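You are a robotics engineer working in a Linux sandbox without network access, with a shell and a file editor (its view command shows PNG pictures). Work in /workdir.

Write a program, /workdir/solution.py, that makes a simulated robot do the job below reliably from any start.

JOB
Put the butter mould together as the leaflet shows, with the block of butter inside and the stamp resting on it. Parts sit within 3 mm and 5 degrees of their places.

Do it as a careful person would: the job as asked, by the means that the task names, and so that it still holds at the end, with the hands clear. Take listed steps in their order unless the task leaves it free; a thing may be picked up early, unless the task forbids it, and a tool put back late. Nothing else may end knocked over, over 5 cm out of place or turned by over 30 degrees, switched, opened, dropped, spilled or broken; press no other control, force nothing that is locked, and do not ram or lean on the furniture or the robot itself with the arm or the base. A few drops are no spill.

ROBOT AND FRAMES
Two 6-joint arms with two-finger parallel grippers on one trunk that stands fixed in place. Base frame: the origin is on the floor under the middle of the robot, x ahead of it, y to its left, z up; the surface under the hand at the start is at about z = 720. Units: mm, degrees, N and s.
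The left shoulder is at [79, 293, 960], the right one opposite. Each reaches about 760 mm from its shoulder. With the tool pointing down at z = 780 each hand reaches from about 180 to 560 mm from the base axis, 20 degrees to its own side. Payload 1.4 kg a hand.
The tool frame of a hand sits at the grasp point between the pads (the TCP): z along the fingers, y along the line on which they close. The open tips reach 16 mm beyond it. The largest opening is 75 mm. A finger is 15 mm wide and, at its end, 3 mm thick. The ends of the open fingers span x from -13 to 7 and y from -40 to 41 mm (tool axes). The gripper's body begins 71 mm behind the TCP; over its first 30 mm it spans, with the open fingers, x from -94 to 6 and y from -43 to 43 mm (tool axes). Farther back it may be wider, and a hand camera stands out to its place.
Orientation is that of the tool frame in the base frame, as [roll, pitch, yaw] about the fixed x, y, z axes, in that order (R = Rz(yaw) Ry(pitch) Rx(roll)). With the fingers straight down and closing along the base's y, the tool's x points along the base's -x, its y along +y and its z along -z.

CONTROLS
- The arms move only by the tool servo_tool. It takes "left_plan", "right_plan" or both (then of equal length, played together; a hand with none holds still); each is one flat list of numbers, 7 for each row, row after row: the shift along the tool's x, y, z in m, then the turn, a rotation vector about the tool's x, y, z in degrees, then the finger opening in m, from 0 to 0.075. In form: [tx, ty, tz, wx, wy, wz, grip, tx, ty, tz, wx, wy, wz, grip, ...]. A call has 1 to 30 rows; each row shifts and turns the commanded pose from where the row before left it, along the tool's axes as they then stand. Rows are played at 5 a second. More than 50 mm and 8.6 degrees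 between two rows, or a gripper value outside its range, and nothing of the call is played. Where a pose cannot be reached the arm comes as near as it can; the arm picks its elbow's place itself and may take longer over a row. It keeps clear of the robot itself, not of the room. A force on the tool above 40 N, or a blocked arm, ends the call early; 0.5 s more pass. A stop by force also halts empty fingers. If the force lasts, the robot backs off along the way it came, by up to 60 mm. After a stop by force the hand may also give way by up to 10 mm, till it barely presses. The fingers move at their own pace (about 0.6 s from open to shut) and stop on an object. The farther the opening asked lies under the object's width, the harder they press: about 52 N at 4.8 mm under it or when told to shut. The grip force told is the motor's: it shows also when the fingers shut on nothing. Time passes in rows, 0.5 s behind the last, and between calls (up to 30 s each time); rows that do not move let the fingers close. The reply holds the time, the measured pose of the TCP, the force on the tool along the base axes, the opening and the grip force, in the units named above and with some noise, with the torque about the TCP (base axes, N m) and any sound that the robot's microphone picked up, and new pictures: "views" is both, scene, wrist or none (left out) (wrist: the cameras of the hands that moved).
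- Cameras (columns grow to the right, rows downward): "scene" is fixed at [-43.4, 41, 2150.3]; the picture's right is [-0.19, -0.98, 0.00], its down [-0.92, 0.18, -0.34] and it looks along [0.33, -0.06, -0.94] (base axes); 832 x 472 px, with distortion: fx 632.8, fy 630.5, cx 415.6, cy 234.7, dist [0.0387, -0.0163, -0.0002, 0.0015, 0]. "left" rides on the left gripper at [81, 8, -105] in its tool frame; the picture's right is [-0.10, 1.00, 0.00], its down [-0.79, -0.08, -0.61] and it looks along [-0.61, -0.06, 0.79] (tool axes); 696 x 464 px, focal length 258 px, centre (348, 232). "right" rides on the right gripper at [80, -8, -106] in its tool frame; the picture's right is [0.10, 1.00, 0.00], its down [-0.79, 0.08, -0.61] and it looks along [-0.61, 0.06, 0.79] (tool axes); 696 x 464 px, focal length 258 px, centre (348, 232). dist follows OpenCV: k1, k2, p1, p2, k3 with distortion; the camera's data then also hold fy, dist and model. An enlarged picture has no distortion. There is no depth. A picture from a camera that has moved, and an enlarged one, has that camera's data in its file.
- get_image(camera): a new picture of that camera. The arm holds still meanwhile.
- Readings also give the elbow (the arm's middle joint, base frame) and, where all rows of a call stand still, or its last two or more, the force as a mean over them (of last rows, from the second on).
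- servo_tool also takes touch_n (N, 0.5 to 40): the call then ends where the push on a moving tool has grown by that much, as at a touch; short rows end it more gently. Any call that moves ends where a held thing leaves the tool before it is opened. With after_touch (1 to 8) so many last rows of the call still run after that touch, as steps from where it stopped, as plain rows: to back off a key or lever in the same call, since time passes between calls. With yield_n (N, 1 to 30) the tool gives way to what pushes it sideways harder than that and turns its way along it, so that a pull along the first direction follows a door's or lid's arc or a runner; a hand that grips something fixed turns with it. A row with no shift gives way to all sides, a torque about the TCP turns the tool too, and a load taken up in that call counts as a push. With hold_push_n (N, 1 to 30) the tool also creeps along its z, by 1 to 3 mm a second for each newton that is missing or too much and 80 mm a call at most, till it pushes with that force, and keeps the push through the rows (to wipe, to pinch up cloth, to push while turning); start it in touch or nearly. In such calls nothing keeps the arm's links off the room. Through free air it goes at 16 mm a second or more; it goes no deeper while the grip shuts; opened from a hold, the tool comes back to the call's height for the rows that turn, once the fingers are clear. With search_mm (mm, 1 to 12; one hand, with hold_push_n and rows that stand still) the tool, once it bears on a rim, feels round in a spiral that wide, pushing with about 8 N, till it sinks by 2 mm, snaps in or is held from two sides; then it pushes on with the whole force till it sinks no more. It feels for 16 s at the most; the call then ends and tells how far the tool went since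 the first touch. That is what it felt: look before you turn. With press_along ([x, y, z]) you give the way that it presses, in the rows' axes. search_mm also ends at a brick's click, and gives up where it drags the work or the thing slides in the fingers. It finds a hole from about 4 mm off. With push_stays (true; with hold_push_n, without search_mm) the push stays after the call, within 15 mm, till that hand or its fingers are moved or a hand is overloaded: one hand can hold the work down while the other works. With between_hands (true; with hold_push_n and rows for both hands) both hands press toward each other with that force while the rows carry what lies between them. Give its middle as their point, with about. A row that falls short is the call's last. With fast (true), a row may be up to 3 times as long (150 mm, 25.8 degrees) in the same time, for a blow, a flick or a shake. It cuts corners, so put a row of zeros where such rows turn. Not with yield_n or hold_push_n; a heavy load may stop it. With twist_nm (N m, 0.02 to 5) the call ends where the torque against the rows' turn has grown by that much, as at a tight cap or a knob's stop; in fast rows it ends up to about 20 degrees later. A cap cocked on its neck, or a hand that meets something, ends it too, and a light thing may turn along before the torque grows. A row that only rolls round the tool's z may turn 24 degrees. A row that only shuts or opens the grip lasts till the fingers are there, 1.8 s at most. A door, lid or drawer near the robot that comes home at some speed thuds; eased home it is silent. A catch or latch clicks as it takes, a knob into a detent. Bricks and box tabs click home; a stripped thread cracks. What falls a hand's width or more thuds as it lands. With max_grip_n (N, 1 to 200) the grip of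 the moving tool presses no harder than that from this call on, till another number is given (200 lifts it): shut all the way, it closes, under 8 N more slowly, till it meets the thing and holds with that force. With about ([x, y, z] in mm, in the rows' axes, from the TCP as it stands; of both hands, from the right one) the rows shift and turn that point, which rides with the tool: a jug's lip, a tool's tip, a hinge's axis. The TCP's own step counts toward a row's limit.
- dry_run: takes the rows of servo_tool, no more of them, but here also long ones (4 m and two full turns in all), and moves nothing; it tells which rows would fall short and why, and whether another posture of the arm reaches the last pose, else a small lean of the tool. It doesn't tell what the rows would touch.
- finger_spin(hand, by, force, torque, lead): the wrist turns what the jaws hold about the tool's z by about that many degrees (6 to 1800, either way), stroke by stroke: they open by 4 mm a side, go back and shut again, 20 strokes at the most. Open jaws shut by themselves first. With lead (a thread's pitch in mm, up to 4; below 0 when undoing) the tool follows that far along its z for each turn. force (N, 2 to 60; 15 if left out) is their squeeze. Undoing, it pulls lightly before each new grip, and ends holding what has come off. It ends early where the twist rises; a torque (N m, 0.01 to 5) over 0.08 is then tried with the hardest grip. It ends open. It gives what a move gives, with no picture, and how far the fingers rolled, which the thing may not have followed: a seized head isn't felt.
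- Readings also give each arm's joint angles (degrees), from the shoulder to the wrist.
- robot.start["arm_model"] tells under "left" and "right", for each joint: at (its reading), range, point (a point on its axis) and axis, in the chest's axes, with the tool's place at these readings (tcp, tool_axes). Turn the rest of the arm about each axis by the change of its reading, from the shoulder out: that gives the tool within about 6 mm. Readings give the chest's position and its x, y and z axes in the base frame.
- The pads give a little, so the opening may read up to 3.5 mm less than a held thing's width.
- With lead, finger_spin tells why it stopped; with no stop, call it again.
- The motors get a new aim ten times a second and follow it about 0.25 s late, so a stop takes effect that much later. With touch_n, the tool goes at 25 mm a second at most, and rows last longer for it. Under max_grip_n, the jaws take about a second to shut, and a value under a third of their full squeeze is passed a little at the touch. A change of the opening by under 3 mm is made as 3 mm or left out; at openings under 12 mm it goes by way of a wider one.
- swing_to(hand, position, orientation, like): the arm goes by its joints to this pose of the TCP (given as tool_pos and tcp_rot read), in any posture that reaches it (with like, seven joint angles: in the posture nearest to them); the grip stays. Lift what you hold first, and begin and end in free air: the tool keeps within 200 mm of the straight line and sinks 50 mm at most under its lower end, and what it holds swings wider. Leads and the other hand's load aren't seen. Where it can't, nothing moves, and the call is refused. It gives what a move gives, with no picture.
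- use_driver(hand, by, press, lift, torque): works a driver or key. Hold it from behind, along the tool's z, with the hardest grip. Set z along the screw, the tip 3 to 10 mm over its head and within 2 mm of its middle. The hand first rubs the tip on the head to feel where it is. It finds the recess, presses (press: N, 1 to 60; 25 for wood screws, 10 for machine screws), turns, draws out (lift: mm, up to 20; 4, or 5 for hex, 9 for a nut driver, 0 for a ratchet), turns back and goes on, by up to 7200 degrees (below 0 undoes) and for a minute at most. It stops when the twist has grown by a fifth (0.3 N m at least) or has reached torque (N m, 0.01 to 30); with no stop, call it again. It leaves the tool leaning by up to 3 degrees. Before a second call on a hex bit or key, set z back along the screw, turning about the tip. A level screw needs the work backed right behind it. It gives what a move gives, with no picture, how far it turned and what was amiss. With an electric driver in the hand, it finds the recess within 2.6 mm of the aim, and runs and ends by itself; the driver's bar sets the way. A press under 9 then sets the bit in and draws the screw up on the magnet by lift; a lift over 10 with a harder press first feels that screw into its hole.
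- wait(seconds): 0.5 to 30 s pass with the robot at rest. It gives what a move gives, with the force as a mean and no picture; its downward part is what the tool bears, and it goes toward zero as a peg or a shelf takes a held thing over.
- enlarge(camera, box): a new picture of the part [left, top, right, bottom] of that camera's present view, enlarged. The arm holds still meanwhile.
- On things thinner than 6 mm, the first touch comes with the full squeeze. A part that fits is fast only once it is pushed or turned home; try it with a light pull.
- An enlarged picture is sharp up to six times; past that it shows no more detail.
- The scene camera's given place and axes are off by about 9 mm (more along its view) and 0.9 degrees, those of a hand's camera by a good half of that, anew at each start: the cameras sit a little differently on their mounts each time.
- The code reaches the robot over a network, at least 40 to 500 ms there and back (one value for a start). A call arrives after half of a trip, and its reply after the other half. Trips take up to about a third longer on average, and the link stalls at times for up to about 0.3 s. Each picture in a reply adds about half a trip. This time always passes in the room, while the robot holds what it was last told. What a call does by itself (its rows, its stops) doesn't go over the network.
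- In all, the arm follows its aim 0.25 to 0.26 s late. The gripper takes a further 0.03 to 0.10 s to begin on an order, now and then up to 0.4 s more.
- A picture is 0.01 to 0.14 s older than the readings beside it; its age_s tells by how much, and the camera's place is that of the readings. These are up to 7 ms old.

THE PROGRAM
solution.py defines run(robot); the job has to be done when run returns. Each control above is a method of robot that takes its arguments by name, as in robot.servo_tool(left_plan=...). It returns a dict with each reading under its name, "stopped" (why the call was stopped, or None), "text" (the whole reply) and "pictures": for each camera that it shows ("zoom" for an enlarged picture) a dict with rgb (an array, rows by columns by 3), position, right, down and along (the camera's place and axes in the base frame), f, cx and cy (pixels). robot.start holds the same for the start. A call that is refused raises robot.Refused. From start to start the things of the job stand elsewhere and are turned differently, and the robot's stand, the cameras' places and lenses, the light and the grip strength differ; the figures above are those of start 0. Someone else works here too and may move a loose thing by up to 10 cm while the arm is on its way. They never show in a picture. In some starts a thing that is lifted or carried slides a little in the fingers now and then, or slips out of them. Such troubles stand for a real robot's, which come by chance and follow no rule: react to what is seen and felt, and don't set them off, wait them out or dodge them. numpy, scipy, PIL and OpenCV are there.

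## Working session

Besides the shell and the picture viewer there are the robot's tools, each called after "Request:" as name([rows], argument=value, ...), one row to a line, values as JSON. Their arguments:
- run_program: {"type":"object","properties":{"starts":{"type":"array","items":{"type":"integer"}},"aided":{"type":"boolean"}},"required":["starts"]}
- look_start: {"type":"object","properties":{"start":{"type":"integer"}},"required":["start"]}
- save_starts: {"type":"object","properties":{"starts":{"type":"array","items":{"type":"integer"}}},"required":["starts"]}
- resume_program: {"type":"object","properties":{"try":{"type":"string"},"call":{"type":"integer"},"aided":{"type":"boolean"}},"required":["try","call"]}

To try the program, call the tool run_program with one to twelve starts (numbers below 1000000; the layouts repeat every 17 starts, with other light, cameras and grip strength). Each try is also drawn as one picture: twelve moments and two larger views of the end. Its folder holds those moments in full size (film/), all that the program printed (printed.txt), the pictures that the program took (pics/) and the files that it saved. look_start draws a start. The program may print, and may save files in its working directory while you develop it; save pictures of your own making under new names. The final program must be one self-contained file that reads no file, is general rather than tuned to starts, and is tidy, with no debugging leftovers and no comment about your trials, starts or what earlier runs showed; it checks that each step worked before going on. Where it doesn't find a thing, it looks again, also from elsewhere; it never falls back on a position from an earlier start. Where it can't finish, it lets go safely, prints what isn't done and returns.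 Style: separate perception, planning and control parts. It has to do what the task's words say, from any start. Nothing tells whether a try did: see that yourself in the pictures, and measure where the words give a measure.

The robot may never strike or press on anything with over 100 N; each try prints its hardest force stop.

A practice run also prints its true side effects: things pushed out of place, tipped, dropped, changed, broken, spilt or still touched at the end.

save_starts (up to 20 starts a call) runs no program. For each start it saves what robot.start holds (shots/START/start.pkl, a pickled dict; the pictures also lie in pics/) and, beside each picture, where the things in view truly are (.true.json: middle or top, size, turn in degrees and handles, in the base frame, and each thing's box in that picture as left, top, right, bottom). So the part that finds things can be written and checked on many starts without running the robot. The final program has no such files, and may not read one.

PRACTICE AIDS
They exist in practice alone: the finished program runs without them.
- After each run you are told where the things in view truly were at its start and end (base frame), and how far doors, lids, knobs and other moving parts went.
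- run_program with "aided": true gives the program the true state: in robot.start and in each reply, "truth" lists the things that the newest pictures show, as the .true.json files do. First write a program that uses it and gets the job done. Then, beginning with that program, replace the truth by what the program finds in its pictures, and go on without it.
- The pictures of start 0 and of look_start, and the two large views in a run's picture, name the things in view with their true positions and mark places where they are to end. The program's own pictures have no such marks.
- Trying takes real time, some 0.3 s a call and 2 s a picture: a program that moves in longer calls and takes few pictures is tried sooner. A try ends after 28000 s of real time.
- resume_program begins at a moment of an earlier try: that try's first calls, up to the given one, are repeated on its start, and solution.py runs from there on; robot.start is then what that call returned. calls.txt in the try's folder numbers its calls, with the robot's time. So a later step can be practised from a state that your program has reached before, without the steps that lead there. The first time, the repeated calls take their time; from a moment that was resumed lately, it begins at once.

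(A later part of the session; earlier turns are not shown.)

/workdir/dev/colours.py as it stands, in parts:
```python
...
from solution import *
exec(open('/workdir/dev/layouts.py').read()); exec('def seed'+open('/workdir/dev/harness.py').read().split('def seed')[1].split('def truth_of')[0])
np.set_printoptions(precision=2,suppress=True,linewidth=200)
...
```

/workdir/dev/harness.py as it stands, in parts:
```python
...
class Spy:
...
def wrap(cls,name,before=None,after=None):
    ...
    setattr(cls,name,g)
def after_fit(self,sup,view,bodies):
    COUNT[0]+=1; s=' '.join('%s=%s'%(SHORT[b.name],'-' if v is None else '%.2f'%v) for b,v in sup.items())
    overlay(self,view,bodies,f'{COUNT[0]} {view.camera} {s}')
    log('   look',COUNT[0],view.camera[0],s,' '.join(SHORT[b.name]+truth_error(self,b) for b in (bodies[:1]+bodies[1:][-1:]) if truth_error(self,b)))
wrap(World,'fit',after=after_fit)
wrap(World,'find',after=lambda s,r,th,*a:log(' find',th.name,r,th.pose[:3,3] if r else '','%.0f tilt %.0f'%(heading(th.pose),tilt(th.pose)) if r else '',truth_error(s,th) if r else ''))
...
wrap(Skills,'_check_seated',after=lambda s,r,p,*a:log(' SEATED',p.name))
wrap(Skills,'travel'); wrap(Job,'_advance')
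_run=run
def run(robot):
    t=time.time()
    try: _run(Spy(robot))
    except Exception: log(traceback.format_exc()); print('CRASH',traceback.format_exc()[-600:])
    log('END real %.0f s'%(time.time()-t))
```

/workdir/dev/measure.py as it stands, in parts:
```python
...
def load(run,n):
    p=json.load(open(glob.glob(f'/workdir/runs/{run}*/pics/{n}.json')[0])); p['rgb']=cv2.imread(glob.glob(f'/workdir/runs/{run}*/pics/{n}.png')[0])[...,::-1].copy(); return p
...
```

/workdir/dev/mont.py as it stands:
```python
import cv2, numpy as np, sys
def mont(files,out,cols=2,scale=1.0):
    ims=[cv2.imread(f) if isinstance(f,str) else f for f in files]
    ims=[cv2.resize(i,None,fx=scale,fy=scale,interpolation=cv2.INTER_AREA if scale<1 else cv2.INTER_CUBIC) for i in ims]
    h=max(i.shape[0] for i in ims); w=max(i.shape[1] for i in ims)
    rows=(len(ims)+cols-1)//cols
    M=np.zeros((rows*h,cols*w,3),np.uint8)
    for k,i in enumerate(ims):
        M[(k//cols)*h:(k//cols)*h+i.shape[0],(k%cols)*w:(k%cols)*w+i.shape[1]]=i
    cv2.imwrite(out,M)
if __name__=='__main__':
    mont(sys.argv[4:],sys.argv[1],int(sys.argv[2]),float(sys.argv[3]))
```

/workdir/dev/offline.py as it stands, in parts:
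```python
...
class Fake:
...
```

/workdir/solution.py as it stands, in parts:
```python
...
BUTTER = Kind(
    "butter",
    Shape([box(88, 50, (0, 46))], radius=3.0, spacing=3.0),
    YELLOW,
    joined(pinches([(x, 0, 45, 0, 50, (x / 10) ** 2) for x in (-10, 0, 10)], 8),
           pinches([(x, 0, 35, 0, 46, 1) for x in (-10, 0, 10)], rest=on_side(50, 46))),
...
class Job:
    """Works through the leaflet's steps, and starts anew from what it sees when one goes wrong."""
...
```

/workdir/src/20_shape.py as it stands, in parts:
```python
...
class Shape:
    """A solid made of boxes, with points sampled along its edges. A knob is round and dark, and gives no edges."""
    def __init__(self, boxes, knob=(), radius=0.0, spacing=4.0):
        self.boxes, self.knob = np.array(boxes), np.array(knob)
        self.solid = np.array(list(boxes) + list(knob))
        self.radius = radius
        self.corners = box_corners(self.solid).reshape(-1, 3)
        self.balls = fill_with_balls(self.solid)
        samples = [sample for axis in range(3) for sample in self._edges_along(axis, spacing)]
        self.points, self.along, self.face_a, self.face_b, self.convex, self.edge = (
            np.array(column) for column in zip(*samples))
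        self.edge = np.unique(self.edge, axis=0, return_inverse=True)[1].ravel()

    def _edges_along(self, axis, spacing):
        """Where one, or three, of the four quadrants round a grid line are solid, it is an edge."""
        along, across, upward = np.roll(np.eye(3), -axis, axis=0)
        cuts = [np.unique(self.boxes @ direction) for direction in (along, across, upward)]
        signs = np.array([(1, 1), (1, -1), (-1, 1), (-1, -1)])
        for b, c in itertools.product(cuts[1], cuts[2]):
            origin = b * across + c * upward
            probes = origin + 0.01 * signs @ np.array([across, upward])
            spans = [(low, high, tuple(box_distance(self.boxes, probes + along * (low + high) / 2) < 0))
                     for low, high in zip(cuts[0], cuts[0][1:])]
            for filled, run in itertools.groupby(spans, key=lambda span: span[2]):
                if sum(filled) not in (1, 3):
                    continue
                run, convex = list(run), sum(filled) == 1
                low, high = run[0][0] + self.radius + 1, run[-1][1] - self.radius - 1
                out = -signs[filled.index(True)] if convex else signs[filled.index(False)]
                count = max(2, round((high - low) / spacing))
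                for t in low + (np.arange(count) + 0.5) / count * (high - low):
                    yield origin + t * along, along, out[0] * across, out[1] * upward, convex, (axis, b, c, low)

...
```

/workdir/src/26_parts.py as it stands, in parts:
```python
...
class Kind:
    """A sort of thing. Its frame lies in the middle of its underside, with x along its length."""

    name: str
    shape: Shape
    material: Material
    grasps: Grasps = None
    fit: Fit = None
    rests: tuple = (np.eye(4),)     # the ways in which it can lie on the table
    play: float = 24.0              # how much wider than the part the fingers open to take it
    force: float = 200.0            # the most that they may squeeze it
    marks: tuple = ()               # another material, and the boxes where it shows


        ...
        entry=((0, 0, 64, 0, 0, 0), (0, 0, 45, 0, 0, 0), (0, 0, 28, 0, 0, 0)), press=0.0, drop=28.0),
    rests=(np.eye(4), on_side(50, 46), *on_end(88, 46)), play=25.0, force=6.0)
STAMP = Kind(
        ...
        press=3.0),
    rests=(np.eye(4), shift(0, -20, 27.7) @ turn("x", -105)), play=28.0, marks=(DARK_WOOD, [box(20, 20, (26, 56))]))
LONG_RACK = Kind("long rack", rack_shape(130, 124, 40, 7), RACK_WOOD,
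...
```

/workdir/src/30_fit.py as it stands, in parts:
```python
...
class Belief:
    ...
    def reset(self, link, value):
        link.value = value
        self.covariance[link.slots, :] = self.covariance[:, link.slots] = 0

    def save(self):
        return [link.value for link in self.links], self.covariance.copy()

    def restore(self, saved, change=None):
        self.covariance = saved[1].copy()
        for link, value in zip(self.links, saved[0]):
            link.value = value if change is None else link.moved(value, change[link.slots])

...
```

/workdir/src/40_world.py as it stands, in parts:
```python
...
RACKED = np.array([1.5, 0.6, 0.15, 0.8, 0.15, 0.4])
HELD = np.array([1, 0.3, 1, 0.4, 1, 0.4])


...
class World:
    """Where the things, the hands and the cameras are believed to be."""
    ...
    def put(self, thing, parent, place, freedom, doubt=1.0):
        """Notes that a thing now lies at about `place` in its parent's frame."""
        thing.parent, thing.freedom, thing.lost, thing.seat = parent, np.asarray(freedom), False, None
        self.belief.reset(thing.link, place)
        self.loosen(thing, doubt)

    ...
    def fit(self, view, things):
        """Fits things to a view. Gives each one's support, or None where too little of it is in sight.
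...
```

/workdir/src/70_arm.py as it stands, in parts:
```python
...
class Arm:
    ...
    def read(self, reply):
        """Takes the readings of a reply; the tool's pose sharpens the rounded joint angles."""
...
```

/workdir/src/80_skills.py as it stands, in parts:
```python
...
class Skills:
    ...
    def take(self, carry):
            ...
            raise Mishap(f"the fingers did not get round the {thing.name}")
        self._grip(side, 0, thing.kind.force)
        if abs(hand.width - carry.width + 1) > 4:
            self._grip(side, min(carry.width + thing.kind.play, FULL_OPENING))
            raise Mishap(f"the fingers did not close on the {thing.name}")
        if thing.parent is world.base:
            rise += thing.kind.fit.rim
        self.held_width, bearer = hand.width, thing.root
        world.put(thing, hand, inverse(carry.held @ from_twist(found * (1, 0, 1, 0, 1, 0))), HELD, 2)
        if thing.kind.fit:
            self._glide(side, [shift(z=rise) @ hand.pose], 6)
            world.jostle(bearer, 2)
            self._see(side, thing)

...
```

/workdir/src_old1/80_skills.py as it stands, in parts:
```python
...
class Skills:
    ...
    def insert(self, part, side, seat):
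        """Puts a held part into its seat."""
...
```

View /workdir/runs/014_start1/film.png

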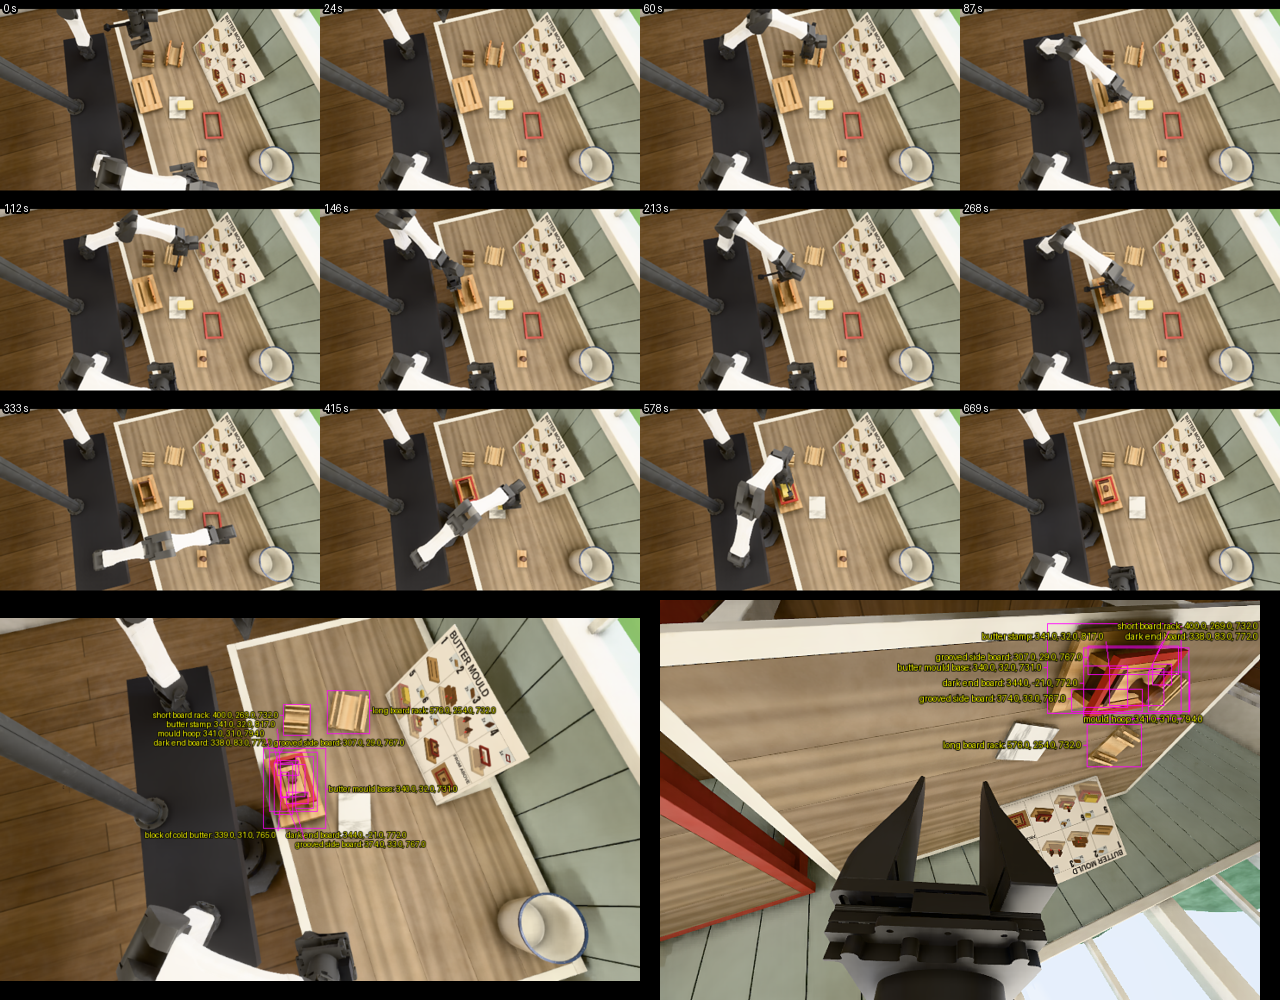

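View /tmp/m.png

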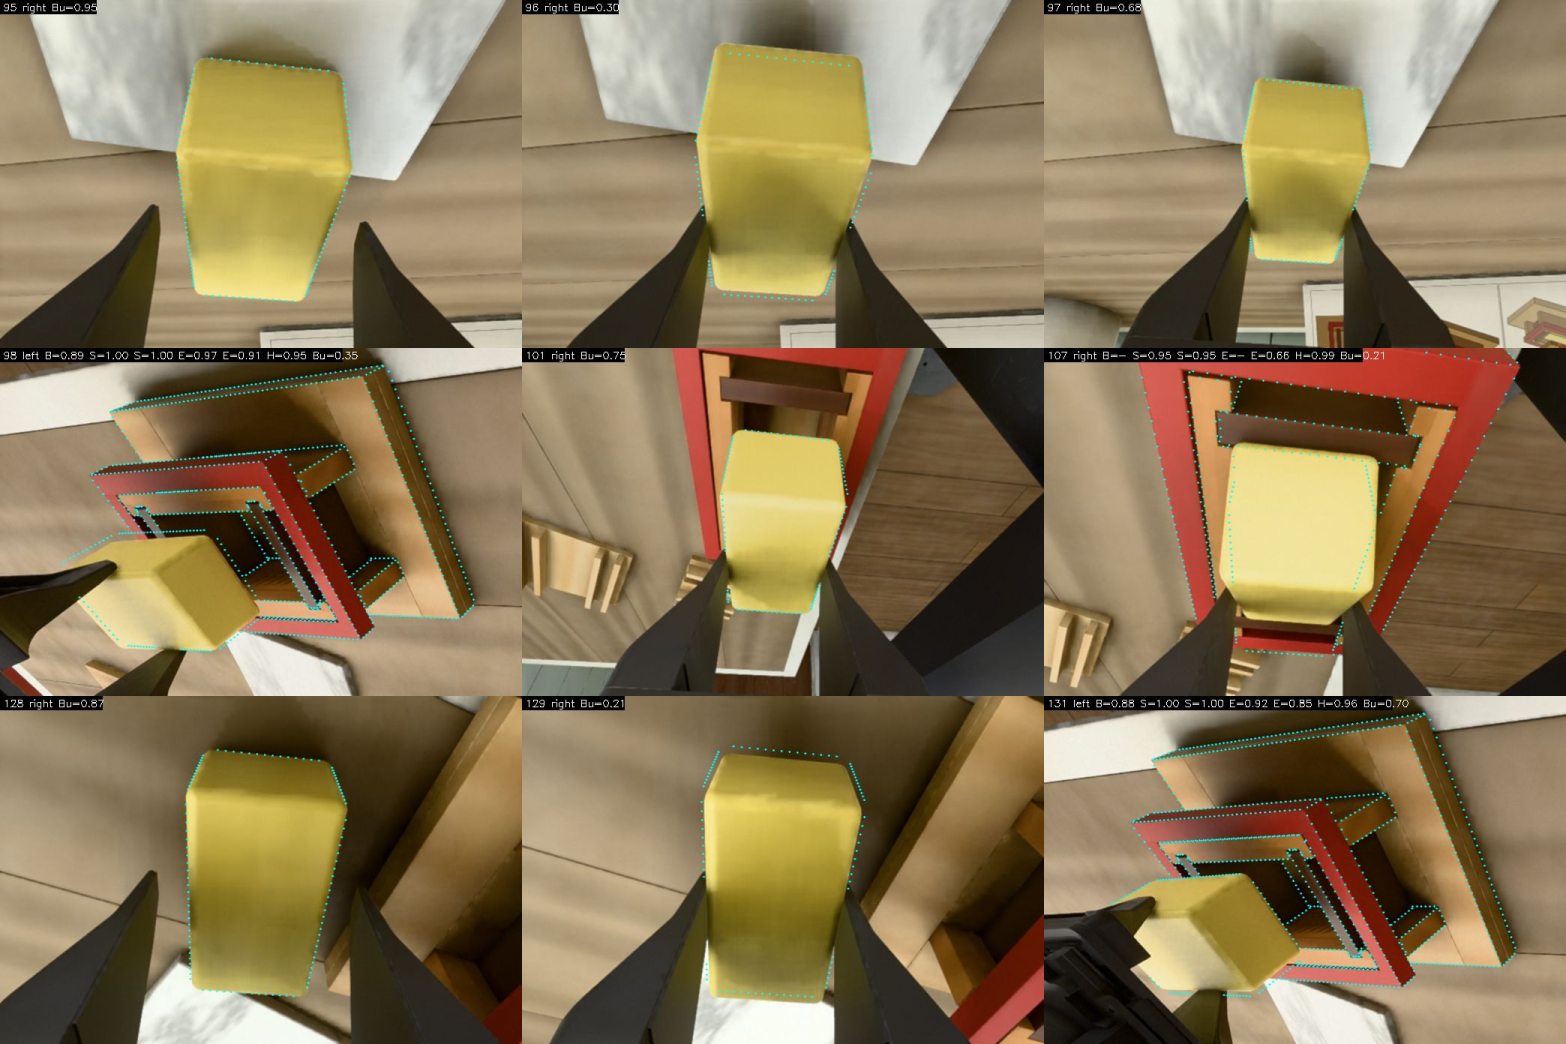

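```bash
cd /workdir && cat src/30_fit.py
```

```text
# ----------------------------------------------------------------------------
# Perception
# ----------------------------------------------------------------------------

class Link:
    """An uncertain transform. Chains of links place the cameras and the parts."""

    def __init__(self, value):
        self.value, self.slots = value, None

    def matrix(self):
        return self.value

    def basis(self):
        """The twist, in the link's own frame, for a unit change of each parameter."""
        return np.eye(6)

    def moved(self, value, change):
        return value @ from_twist(change)


def chain_pose(chain):
    return functools.reduce(np.matmul, (link.matrix() for link in chain))


class Belief:
    """The joint uncertainty of all links (an error-state Kalman filter)."""

    def __init__(self):
        self.links, self.covariance = [], np.zeros((0, 0))

    def add(self, link, spread):
        link.slots = slice(6 * len(self.links), 6 * len(self.links) + 6)
        self.links.append(link)
        self.covariance = np.pad(self.covariance, (0, 6))
        self.loosen(link, spread)
        return link

    def loosen(self, link, spread, axes=np.eye(4)):
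        root = adjoint(axes) * np.asarray(spread, float)
        self.covariance[link.slots, link.slots] += root @ root.T

    def reset(self, link, value):
        link.value = value
        self.covariance[link.slots, :] = self.covariance[:, link.slots] = 0

    def save(self):
        return [link.value for link in self.links], self.covariance.copy()

    def restore(self, saved, change=None):
        self.covariance = saved[1].copy()
        for link, value in zip(self.links, saved[0]):
            link.value = value if change is None else link.moved(value, change[link.slots])

    def jacobian(self, chain):
        """How the end of a chain twists (robot's frame) with every parameter."""
        result, frame = np.zeros((6, len(self.covariance))), np.eye(4)
        for link in chain:
            frame = frame @ link.matrix()
            result[:, link.slots] += adjoint(frame) @ link.basis()
        return result

    def spread(self, chain, other):
        """The standard deviations of one chain's end against another's, in its own frame."""
        relative = adjoint(inverse(chain_pose(chain))) @ (self.jacobian(chain) - self.jacobian(other))
        return np.sqrt(np.diag(relative @ self.covariance @ relative.T))

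    def sighted(self, chain, camera, spread):
        """Notes that a chain's end lies within `spread` mm of the camera's sight line to where it is believed to be."""
        origin = chain_pose(chain)[:3, 3]
        ray = origin - chain_pose(camera)[:3, 3]
        relative = adjoint(shift(*-origin))[:3] @ (self.jacobian(chain) - self.jacobian(camera))
        rows = (np.eye(3) - np.outer(ray, ray) / (ray @ ray)) @ relative
        shared = rows @ self.covariance
        self.covariance = self.covariance - shared.T @ np.linalg.solve(shared @ rows.T + spread ** 2 * np.eye(3), shared)


class Body:
    """A shape at the end of a chain of links."""

    def __init__(self, name, shape, link):
        self.name, self.shape, self.link, self.parent = name, shape, link, None

    @property
    def chain(self):
        return (self.parent.chain if self.parent else []) + [self.link]

    @property
    def pose(self):
        return chain_pose(self.chain)


class View:
    """An undistorted picture, taken by the camera at the end of a chain."""

    def __init__(self, camera, picture, chain):
        self.camera, self.chain, rgb = camera, chain, np.ascontiguousarray(picture["rgb"])
        self.focal = np.array([picture["f"], picture.get("fy", picture["f"])], float)
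        self.centre = np.array([picture["cx"], picture["cy"]], float) - 0.5
        if np.any(picture.get("dist", 0)):
            matrix = np.vstack([np.c_[np.diag(self.focal), self.centre], (0, 0, 1)])
            rgb = cv2.undistort(rgb, matrix, np.array(picture["dist"], float))
        self.size = np.array(rgb.shape[1::-1])
        self.image = cv2.GaussianBlur(rgb.astype(np.float32), (0, 0), 0.7)

    @property
    def pose(self):
        return chain_pose(self.chain)

    def pixels(self, in_camera):
        return in_camera[..., :2] / np.maximum(in_camera[..., 2:], 1) * self.focal + self.centre

    def project(self, points):
        return self.pixels(apply(inverse(self.pose), points))

    def shows(self, pixels, margin=0):
        return ((pixels >= margin) & (pixels <= self.size - 1 - margin)).all(axis=-1)

    def colours(self, pixels):
        pixels = pixels.astype(np.float32)
        return cv2.remap(self.image, pixels[..., 0], pixels[..., 1], cv2.INTER_LINEAR, borderMode=cv2.BORDER_REPLICATE)


def hidden(points, eye, solids):
    """Which points are behind one of the solids, each a pose and its boxes."""
    result = np.zeros(len(points), bool)
    for frame, boxes in solids:
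        local = inverse(frame)
        ends, start = apply(local, points), apply(local, eye)
        hull = np.array([[boxes[:, 0].min(axis=0), boxes[:, 1].max(axis=0)]])
        suspects = np.flatnonzero(~result & rays_blocked(hull, start, ends))
        if len(suspects):
            result[suspects] = rays_blocked(boxes, start, ends[suspects])
    return result


class EdgeSamples:
    """The visible edge points of some bodies, and how they move across their edges in a picture."""

    def __init__(self, belief, view, bodies, solids):
        camera, camera_jacobian = view.pose, belief.jacobian(view.chain)
        parts = [self._of_body(view, camera, body, solids, belief.jacobian(body.chain) - camera_jacobian)
                 for body in bodies]
        self.owner = np.concatenate([np.full(len(part[0]), i) for i, part in enumerate(parts)])
        self.pixel, self.normal, self.jacobian, self.outline, self.noise = map(np.concatenate, zip(*parts))

    @staticmethod
    def _of_body(view, camera, body, solids, twist_jacobian):
        shape, frame, eye = body.shape, body.pose, camera[:3, 3]
        to_camera = inverse(camera) @ frame
        index, points, outline = shape.edges_from(apply(inverse(frame), eye))
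        outward = (shape.face_a + shape.face_b)[index]
        keep = view.shows(view.pixels(apply(to_camera, points)), 3) & (outline | (shape.radius == 0))
        keep[keep] = ~hidden(apply(frame, (shape.points[index] + 0.05 * outward)[keep]), eye, solids)
        index, points, outline, outward = index[keep], points[keep], outline[keep], outward[keep]
        seen = apply(to_camera, points)
        pixel = view.pixels(seen)
        tangent = view.pixels(apply(to_camera, points + 0.1 * shape.along[index])) - pixel
        normal = tangent[:, ::-1] * (1, -1) / (np.linalg.norm(tangent, axis=1, keepdims=True) + 1e-9)
        beside = view.pixels(apply(to_camera, points + 0.1 * outward)) - pixel
        normal *= np.where((beside * normal).sum(1) < 0, -1, 1)[:, None]
        slope = normal * view.focal / seen[:, 2:]
        gradient = np.c_[slope, -(slope * seen[:, :2]).sum(1) / seen[:, 2]]
        by_twist = np.c_[gradient, np.radians(np.cross(seen, gradient))]
        # The samples of one edge share its error, so each counts for less the more there are.
        shared = 0.15 ** 2 + ((0.08 + 0.1 * shape.radius) * view.focal[0] / seen[:, 2]) ** 2
        noise = 0.4 ** 2 + shared * np.bincount(shape.edge[index], minlength=1)[shape.edge[index]]
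        return pixel, normal, by_twist @ adjoint(inverse(camera)) @ twist_jacobian, outline, noise

    def peaks(self, view, reach, step):
        """Strengths and exact offsets of the picture's edges on a line across each sample."""
        offsets = step * np.arange(-math.ceil(reach / step) - 2, math.ceil(reach / step) + 3)
        line = self.pixel[:, None] + offsets[None, :, None] * self.normal[:, None]
        tangent = self.normal[:, None, ::-1] * (1, -1)
        profile = sum(view.colours(line + t * tangent) for t in (-1.5, 0, 1.5)) / 3
        contrast = np.linalg.norm(profile[:, 2:] - profile[:, :-2], axis=2) / (2 * step)
        before, here, after = contrast[:, :-2], contrast[:, 1:-1], contrast[:, 2:]
        is_peak = (here > before) & (here >= after) & view.shows(line[:, 2:-2], 1)
        strength = is_peak * np.clip((here / (25 + profile[:, 2:-2].mean(axis=2)) - 0.015) / 0.06, 0, 1)
        exact = offsets[2:-2] + is_peak * step * 0.5 * (before - after) / np.minimum(before - 2 * here + after, -1e-9)
        return strength.astype(np.float32), exact.astype(np.float32)


def search_edges(samples, view, root, rng):
    """Tries many shifts that the belief allows and lets each slide to the nearest edges; gives the best."""
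    left, scale, right = np.linalg.svd(samples.jacobian @ root, full_matrices=False)
    count = len(samples.pixel)
    rank = int(np.clip((scale > 0.3 * math.sqrt(count)).sum(), 1, 12))
    motion = (left[:, :rank] * scale[:rank]).astype(np.float32)
    typical = np.percentile(np.linalg.norm(motion, axis=1), 70)
    strength, exact = samples.peaks(view, np.clip(3 * typical + 4, 6, 150), 1.0)
    strength *= np.where(samples.outline, 1.0, 0.6)[:, None].astype(np.float32)
    middle, rows = strength.shape[1] // 2, np.arange(count)
    products = (motion[:, :, None] * motion[:, None, :]).reshape(count, -1)
    guesses = rng.normal(size=(int(np.clip(60 * typical, 40, 900)), rank)).astype(np.float32)
    guesses[0] = 0
    evidence = min(0.3, 60 / count)
    for width in np.geomspace(max(1.2, 0.3 * typical), 1.2, 5):
        kernel = np.exp(-0.5 * (np.arange(-math.ceil(3 * width), math.ceil(3 * width) + 1) / width) ** 2)[None]
        mass, moment = (cv2.filter2D(a, -1, kernel, borderType=cv2.BORDER_CONSTANT) for a in (strength, strength * exact))
        target, trust = moment / np.maximum(mass, 1e-4), mass / (mass + 0.3)
        for _ in range(3):
            cells = np.clip(np.rint(guesses @ motion.T).astype(int) + middle, 0, 2 * middle)
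            weights = trust[rows, cells] * (evidence / width ** 2)
            normal = (weights @ products).reshape(-1, rank, rank) + np.eye(rank)
            guesses = np.linalg.solve(normal, ((weights * target[rows, cells]) @ motion)[..., None])[..., 0].astype(np.float32)
        cells = np.clip(np.rint(guesses @ motion.T).astype(int) + middle, 0, 2 * middle)
        score = 2 * evidence * trust[rows, cells].sum(axis=1) - 0.5 * (guesses ** 2).sum(axis=1)
        guesses = guesses[np.argsort(-score)[:max(20, len(guesses) // 2)]]
    return guesses[0] @ right[:rank]


def fit_edges(belief, view, bodies, solids, rng):
    """Updates the belief so that the bodies' edges lie on the picture's.

    Returns, for each body, the share of its visible edges that the picture bears out, and their number of samples.
    """
    prior = belief.save()
    values, vectors = np.linalg.eigh(belief.covariance)
    root = vectors * np.sqrt(np.maximum(values, 0))
    change = np.zeros(len(root))
    for stage, reach in enumerate((None, 5, 3, 2, 1.5)):
        samples = EdgeSamples(belief, view, bodies, solids())
        if len(samples.pixel) < 12:
            belief.restore(prior)
            return [(0.0, 0)] * len(bodies)
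        if reach is None:
            change = search_edges(samples, view, root, rng)
        else:
            strength, exact = samples.peaks(view, reach, 0.5)
            best = (strength * np.exp(-0.5 * (exact / (0.6 * reach)) ** 2)).argmax(axis=1)
            strength, offset = (a[np.arange(len(best)), best] for a in (strength, exact))
            motion, step = samples.jacobian @ root, np.zeros(len(root))
            for _ in range(3):
                miss = offset - motion @ step
                weights = strength / samples.noise / (1 + (miss / (0.3 * reach)) ** 2) ** 2
                information = (motion.T * weights) @ motion + np.eye(len(root))
                step = np.linalg.solve(information, motion.T @ (weights * offset) - change)
            change = change + step
        belief.restore(prior, root @ change)
    belief.covariance = root @ np.linalg.solve(information, root.T)
    borne_out = (strength > 0.15) & (np.abs(offset - motion @ step) < 1.0)
    counts = np.where(samples.outline, 1.0, 0.3 + 0.7 * borne_out)
    owned = [samples.owner == i for i in range(len(bodies))]
    return [(borne_out[own].sum() / max(counts[own].sum(), 1), int(own.sum())) for own in owned]



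def edge_evidence(belief, view, body, solids):
    """How many more of a body's visible edge samples the picture bears out than not."""
    samples = EdgeSamples(belief, view, [body], solids)
    if len(samples.pixel) == 0:
        return 0
    strength, exact = samples.peaks(view, 1.5, 0.5)
    return (2 * ((strength > 0.15) & (np.abs(exact) < 1.5)).any(axis=1) - 1).sum()
```

```bash
cd /workdir/runs/014_start1 && python3 ../../dev/mont.py /tmp/m.png 2 1.1 ov_130.jpg ov_132.jpg ov_135.jpg ov_138.jpg && df -h /workdir | tail -1; du -sh /workdir; nproc; sed -n 205,210p calls.txt | cut -c1-300
```

```text
/dev/vda        252G  1.7G   80G   3% /
264M	/workdir
2
205 411.6 s enlarge
206 415.2 s servo_tool
207 416.7 s servo_tool
208 419.4 s servo_tool
209 419.9 s enlarge
210 420.6 s enlarge
```

View /tmp/m.png

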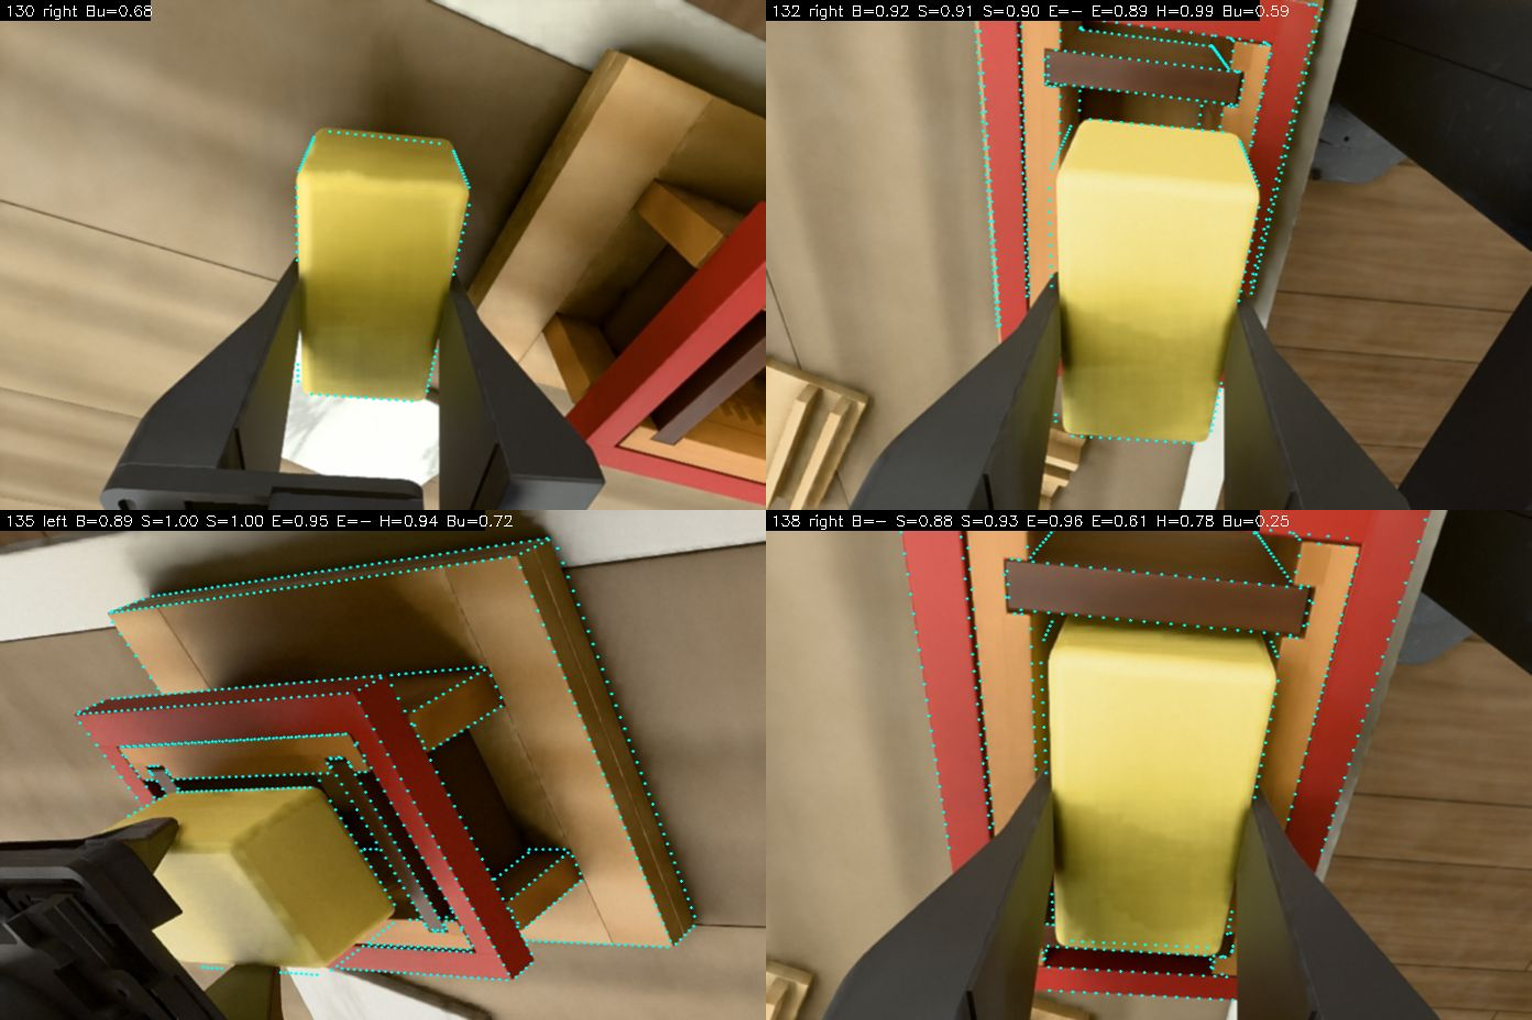

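```bash
cd /workdir && python3 - <<'E'
import re
def sub(f,a,b,n=1):
    s=open(f).read(); assert s.count(a)>=1,(f,a); open(f,'w').write(s.replace(a,b) if n==0 else s.replace(a,b,n))
sub('src/20_shape.py','''        self.radius = radius
''','''        self.radius, self.spacing = radius, spacing
''')
sub('src/20_shape.py','''    def _edges_along(self''','''    def squeezed(self, axis, width):
        """The same shape, pressed together along one axis."""
        boxes, sides = self.boxes.copy(), self.boxes[..., axis]
        boxes[..., axis] = sides.mean() + (sides - sides.mean()) * min(width / np.ptp(sides), 1)
        return Shape(boxes, self.knob, self.radius, self.spacing)

    def _edges_along(self''')
sub('src/26_parts.py','''    marks: tuple = ()  ''','''    soft: bool = False              # whether it gives in the grip
    hold: tuple = (1, 0.3, 1, 0.4, 1, 0.4)      # how loosely it sits between the pads (mm, degrees)
    marks: tuple = ()  ''')
sub('src/26_parts.py','play=25.0, force=6.0)','play=25.0, force=5.0, soft=True,\n    hold=(1.2, 0.3, 1.2, 0.5, 3, 0.5))')
sub('src/26_parts.py','play=28.0, marks=','play=28.0, hold=(1, 0.3, 1, 0.4, 1, 1),\n    marks=')
sub('src/40_world.py','HELD = np.array([1, 0.3, 1, 0.4, 1, 0.4])\n','')
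sub('src/40_world.py','''        self.belief.reset(thing.link, place)
''','''        thing.shape = thing.kind.shape
        if thing.kind.soft and isinstance(parent, Hand):
            thing.shape = thing.shape.squeezed(np.abs(place[1, :3]).argmax(), parent.width)
        self.belief.reset(thing.link, place)
''')
sub('src/80_skills.py','HELD, 2)','thing.kind.hold, 2)')
sub('dev/harness.py','''def after_fit(self,sup,view,bodies):
''','''import io,zlib,base64
def known_objects():
    table={}
    for n,v in list(globals().items()):
        if isinstance(v,type) and v.__module__==World.__module__ or n in('Carry','Holds'): table['c:'+n]=v
        if isinstance(v,Kind):
            table['k:'+v.name]=v; table['s:'+v.name]=v.shape
            if v.fit:
                for i,seat in enumerate(v.fit.seats):
                    for j,p in enumerate(seat): table['p:%s:%d:%d'%(v.name,i,j)]=p
    return table
def dumps(obj,keep=None):
    ids={id(v):k for k,v in known_objects().items()}
    class P(pickle.Pickler):
        def persistent_id(s,o):
            if isinstance(o,Spy): return 'robot'
            if isinstance(o,np.ndarray) and o.ndim==3 and o.size>200000:
                return ('img',cv2.imencode('.png',np.clip(o+.5,0,255).astype(np.uint8))[1].tobytes()) if o is keep else 'none'
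            return ids.get(id(o))
    b=io.BytesIO(); P(b,4).dump(obj); return zlib.compress(b.getvalue(),1)
def loads(data,robot=None):
    table=dict(known_objects(),robot=robot,none=None)
    class U(pickle.Unpickler):
        def persistent_load(s,k): return cv2.imdecode(np.frombuffer(k[1],np.uint8),1).astype(np.float32) if isinstance(k,tuple) else table[k]
    return U(io.BytesIO(zlib.decompress(data))).load()
DUMPS=[0]
def before_fit(self,view,bodies): STATE['before']=self.belief.save()
def after_fit(self,sup,view,bodies):
    if DUMPS[0]<30 and any(v is not None and v<0.68 and (b.seat is None or v<0.5) for b,v in sup.items()):
        DUMPS[0]+=1; now=self.belief.save(); self.belief.restore(STATE['before'])
        open('fit_%03d.pkl'%(COUNT[0]+1),'wb').write(dumps((self,view,bodies,STATE['truth']),view.image)); self.belief.restore(now)
''')
sub('dev/harness.py',"wrap(World,'fit',after=after_fit)","wrap(World,'fit',before=before_fit,after=after_fit)")
sub('dev/harness.py',"wrap(Job,'_advance')","wrap(Job,'_advance',before=lambda s:open('state_%03d.pkl'%CALLS[0],'wb').write(dumps((s,CALLS[0],COUNT[0]))))")
sub('dev/harness.py',"    try: _run(Spy(robot))\n","""    try:
        if 'RESUME' in globals():
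            job,CALLS[0],COUNT[0]=loads(base64.b64decode(RESUME),Spy(robot)); job._begin=lambda:None; job.run()
        else: _run(Spy(robot))
""")
E
cat dev/build.py
cat > dev/resume.sh <<'E'
#!/bin/bash
# dev/resume.sh runs/NNN/state_XXX.pkl [extra files]
f=$1; shift
echo "RESUME='$(base64 -w0 $f)'" > /tmp/resume_data.py
python3 /workdir/dev/build.py dev/harness.py /tmp/resume_data.py "$@"
E
chmod +x dev/resume.sh; python3 dev/build.py dev/harness.py; cat dev/offline.py
```

```text
"""python3 dev/build.py [test.py] -> solution.py"""
import glob,sys
parts=[open(f).read().strip('\n') for f in sorted(glob.glob('/workdir/src/*.py'))]+[open(f).read().strip('\n') for f in sys.argv[1:]]
open('/workdir/solution.py','w').write('\n\n\n'.join(parts)+'\n')
"""A fake robot that replays the survey pictures."""
import sys,pickle,glob,time; sys.path.insert(0,'/workdir'); sys.path.insert(0,'/workdir/dev')
import numpy as np, cv2
src='\n\n'.join(open(f).read() for f in sorted(glob.glob('/workdir/src/*.py')))
open('/workdir/dev/_lib.py','w').write(src)
from _lib import *
from layouts import LAYOUTS
np.set_printoptions(precision=1,suppress=True,linewidth=200)
class Fake:
    def __init__(s,n):
        s.d=pickle.load(open(glob.glob(f'/workdir/runs/01[23]_start{n}/survey.pkl')[0],'rb')); s.start=s.d['start']; s.zooms=0
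    def get_image(s,camera): return s.d[camera]
    def enlarge(s,camera,box):
        s.zooms+=1
        p=dict(s.d[camera]['pictures'][camera]); rgb=np.ascontiguousarray(p['rgb']); l,t,r,b=box; H,W=rgb.shape[:2]
        if np.any(p.get('dist',0)):
            K=np.array([[p['f'],0,p['cx']-.5],[0,p.get('fy',p['f']),p['cy']-.5],[0,0,1]]); rgb=cv2.undistort(rgb,K,np.array(p['dist'],float))
        k=min(W/(r-l),H/(b-t),1.5); im=cv2.resize(rgb[t:b,l:r],None,fx=k,fy=k,interpolation=cv2.INTER_CUBIC)
        p.update(rgb=im,fy=p.get('fy',p['f'])*k,f=p['f']*k,cx=(p['cx']-l)*k,cy=(p['cy']-t)*k,dist=0)
        return {'pictures':{'zoom':p}}
NAMES={'base':'butter mould base','side board':'grooved side board','end board':'dark end board','hoop':'mould hoop','butter':'block of cold butter','stamp':'butter stamp','slab':'butter slab','long rack':'long board rack','short rack':'short board rack'}
def error(thing,truth):
    c=apply(thing.pose,thing.shape.corners.mean(0)); T=[t for t in truth if t['name']==NAMES.get(thing.name)]
    if not T: return None
    t=min(T,key=lambda t:np.linalg.norm(c[:2]-t['centre'][:2])); dy=90 if thing.kind is END_BOARD else 0
    return np.linalg.norm(c[:2]-t['centre'][:2]),(heading(thing.pose)-t['yaw']-dy+90)%180-90
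def overlay(world,view,things,scale=1):
    im=np.clip(view.image,0,255).astype(np.uint8)[...,::-1].copy()
    if things:
        S=EdgeSamples(world.belief,view,things,world.occluders(view.camera))
        for u in S.pixel: cv2.circle(im,tuple(np.int32(u*16)),8,(255,255,0),-1,cv2.LINE_AA,4)
    return im
def parked(n):
    R=Fake(n); arms={s:Arm(R,s) for s in ('left','right')}; w=World(R,arms)
    cal=[w.calibrate(w.cameras[s]) for s in arms]
    for s,a in arms.items():
        mount=inverse(a.linkage.forward(a.joints))@camera_pose(R.start['pictures'][s])
        a.joints=a.linkage.inverse(camera_pose(R.d[s]['pictures'][s])@inverse(mount)); w.follow_arm(a,False)
    return R,arms,w,cal
```

```bash
cd /workdir && cat > /tmp/t.py <<'E'
import sys,os; os.chdir('/tmp'); sys.path.insert(0,'/workdir'); sys.path.insert(0,'/workdir/dev')
import solution as S, offline
R=S.Spy(offline.Fake(18)) if hasattr(offline.Fake,'Refused') else None
offline.Fake.Refused=Exception
R=S.Spy(offline.Fake(18)); j=S.Job(R); d=S.dumps((j,1,2)); print(len(d)); j2,_,_=S.loads(d,R); print(j2.world.base.kind is S.BASE, j2.robot is R)
print(S.BUTTER.shape.squeezed(1,48).boxes)
E
python3 /tmp/t.py
```

```text
5840
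True True
[[[-44. -24.   0.]
  [ 44.  24.  46.]]]
```

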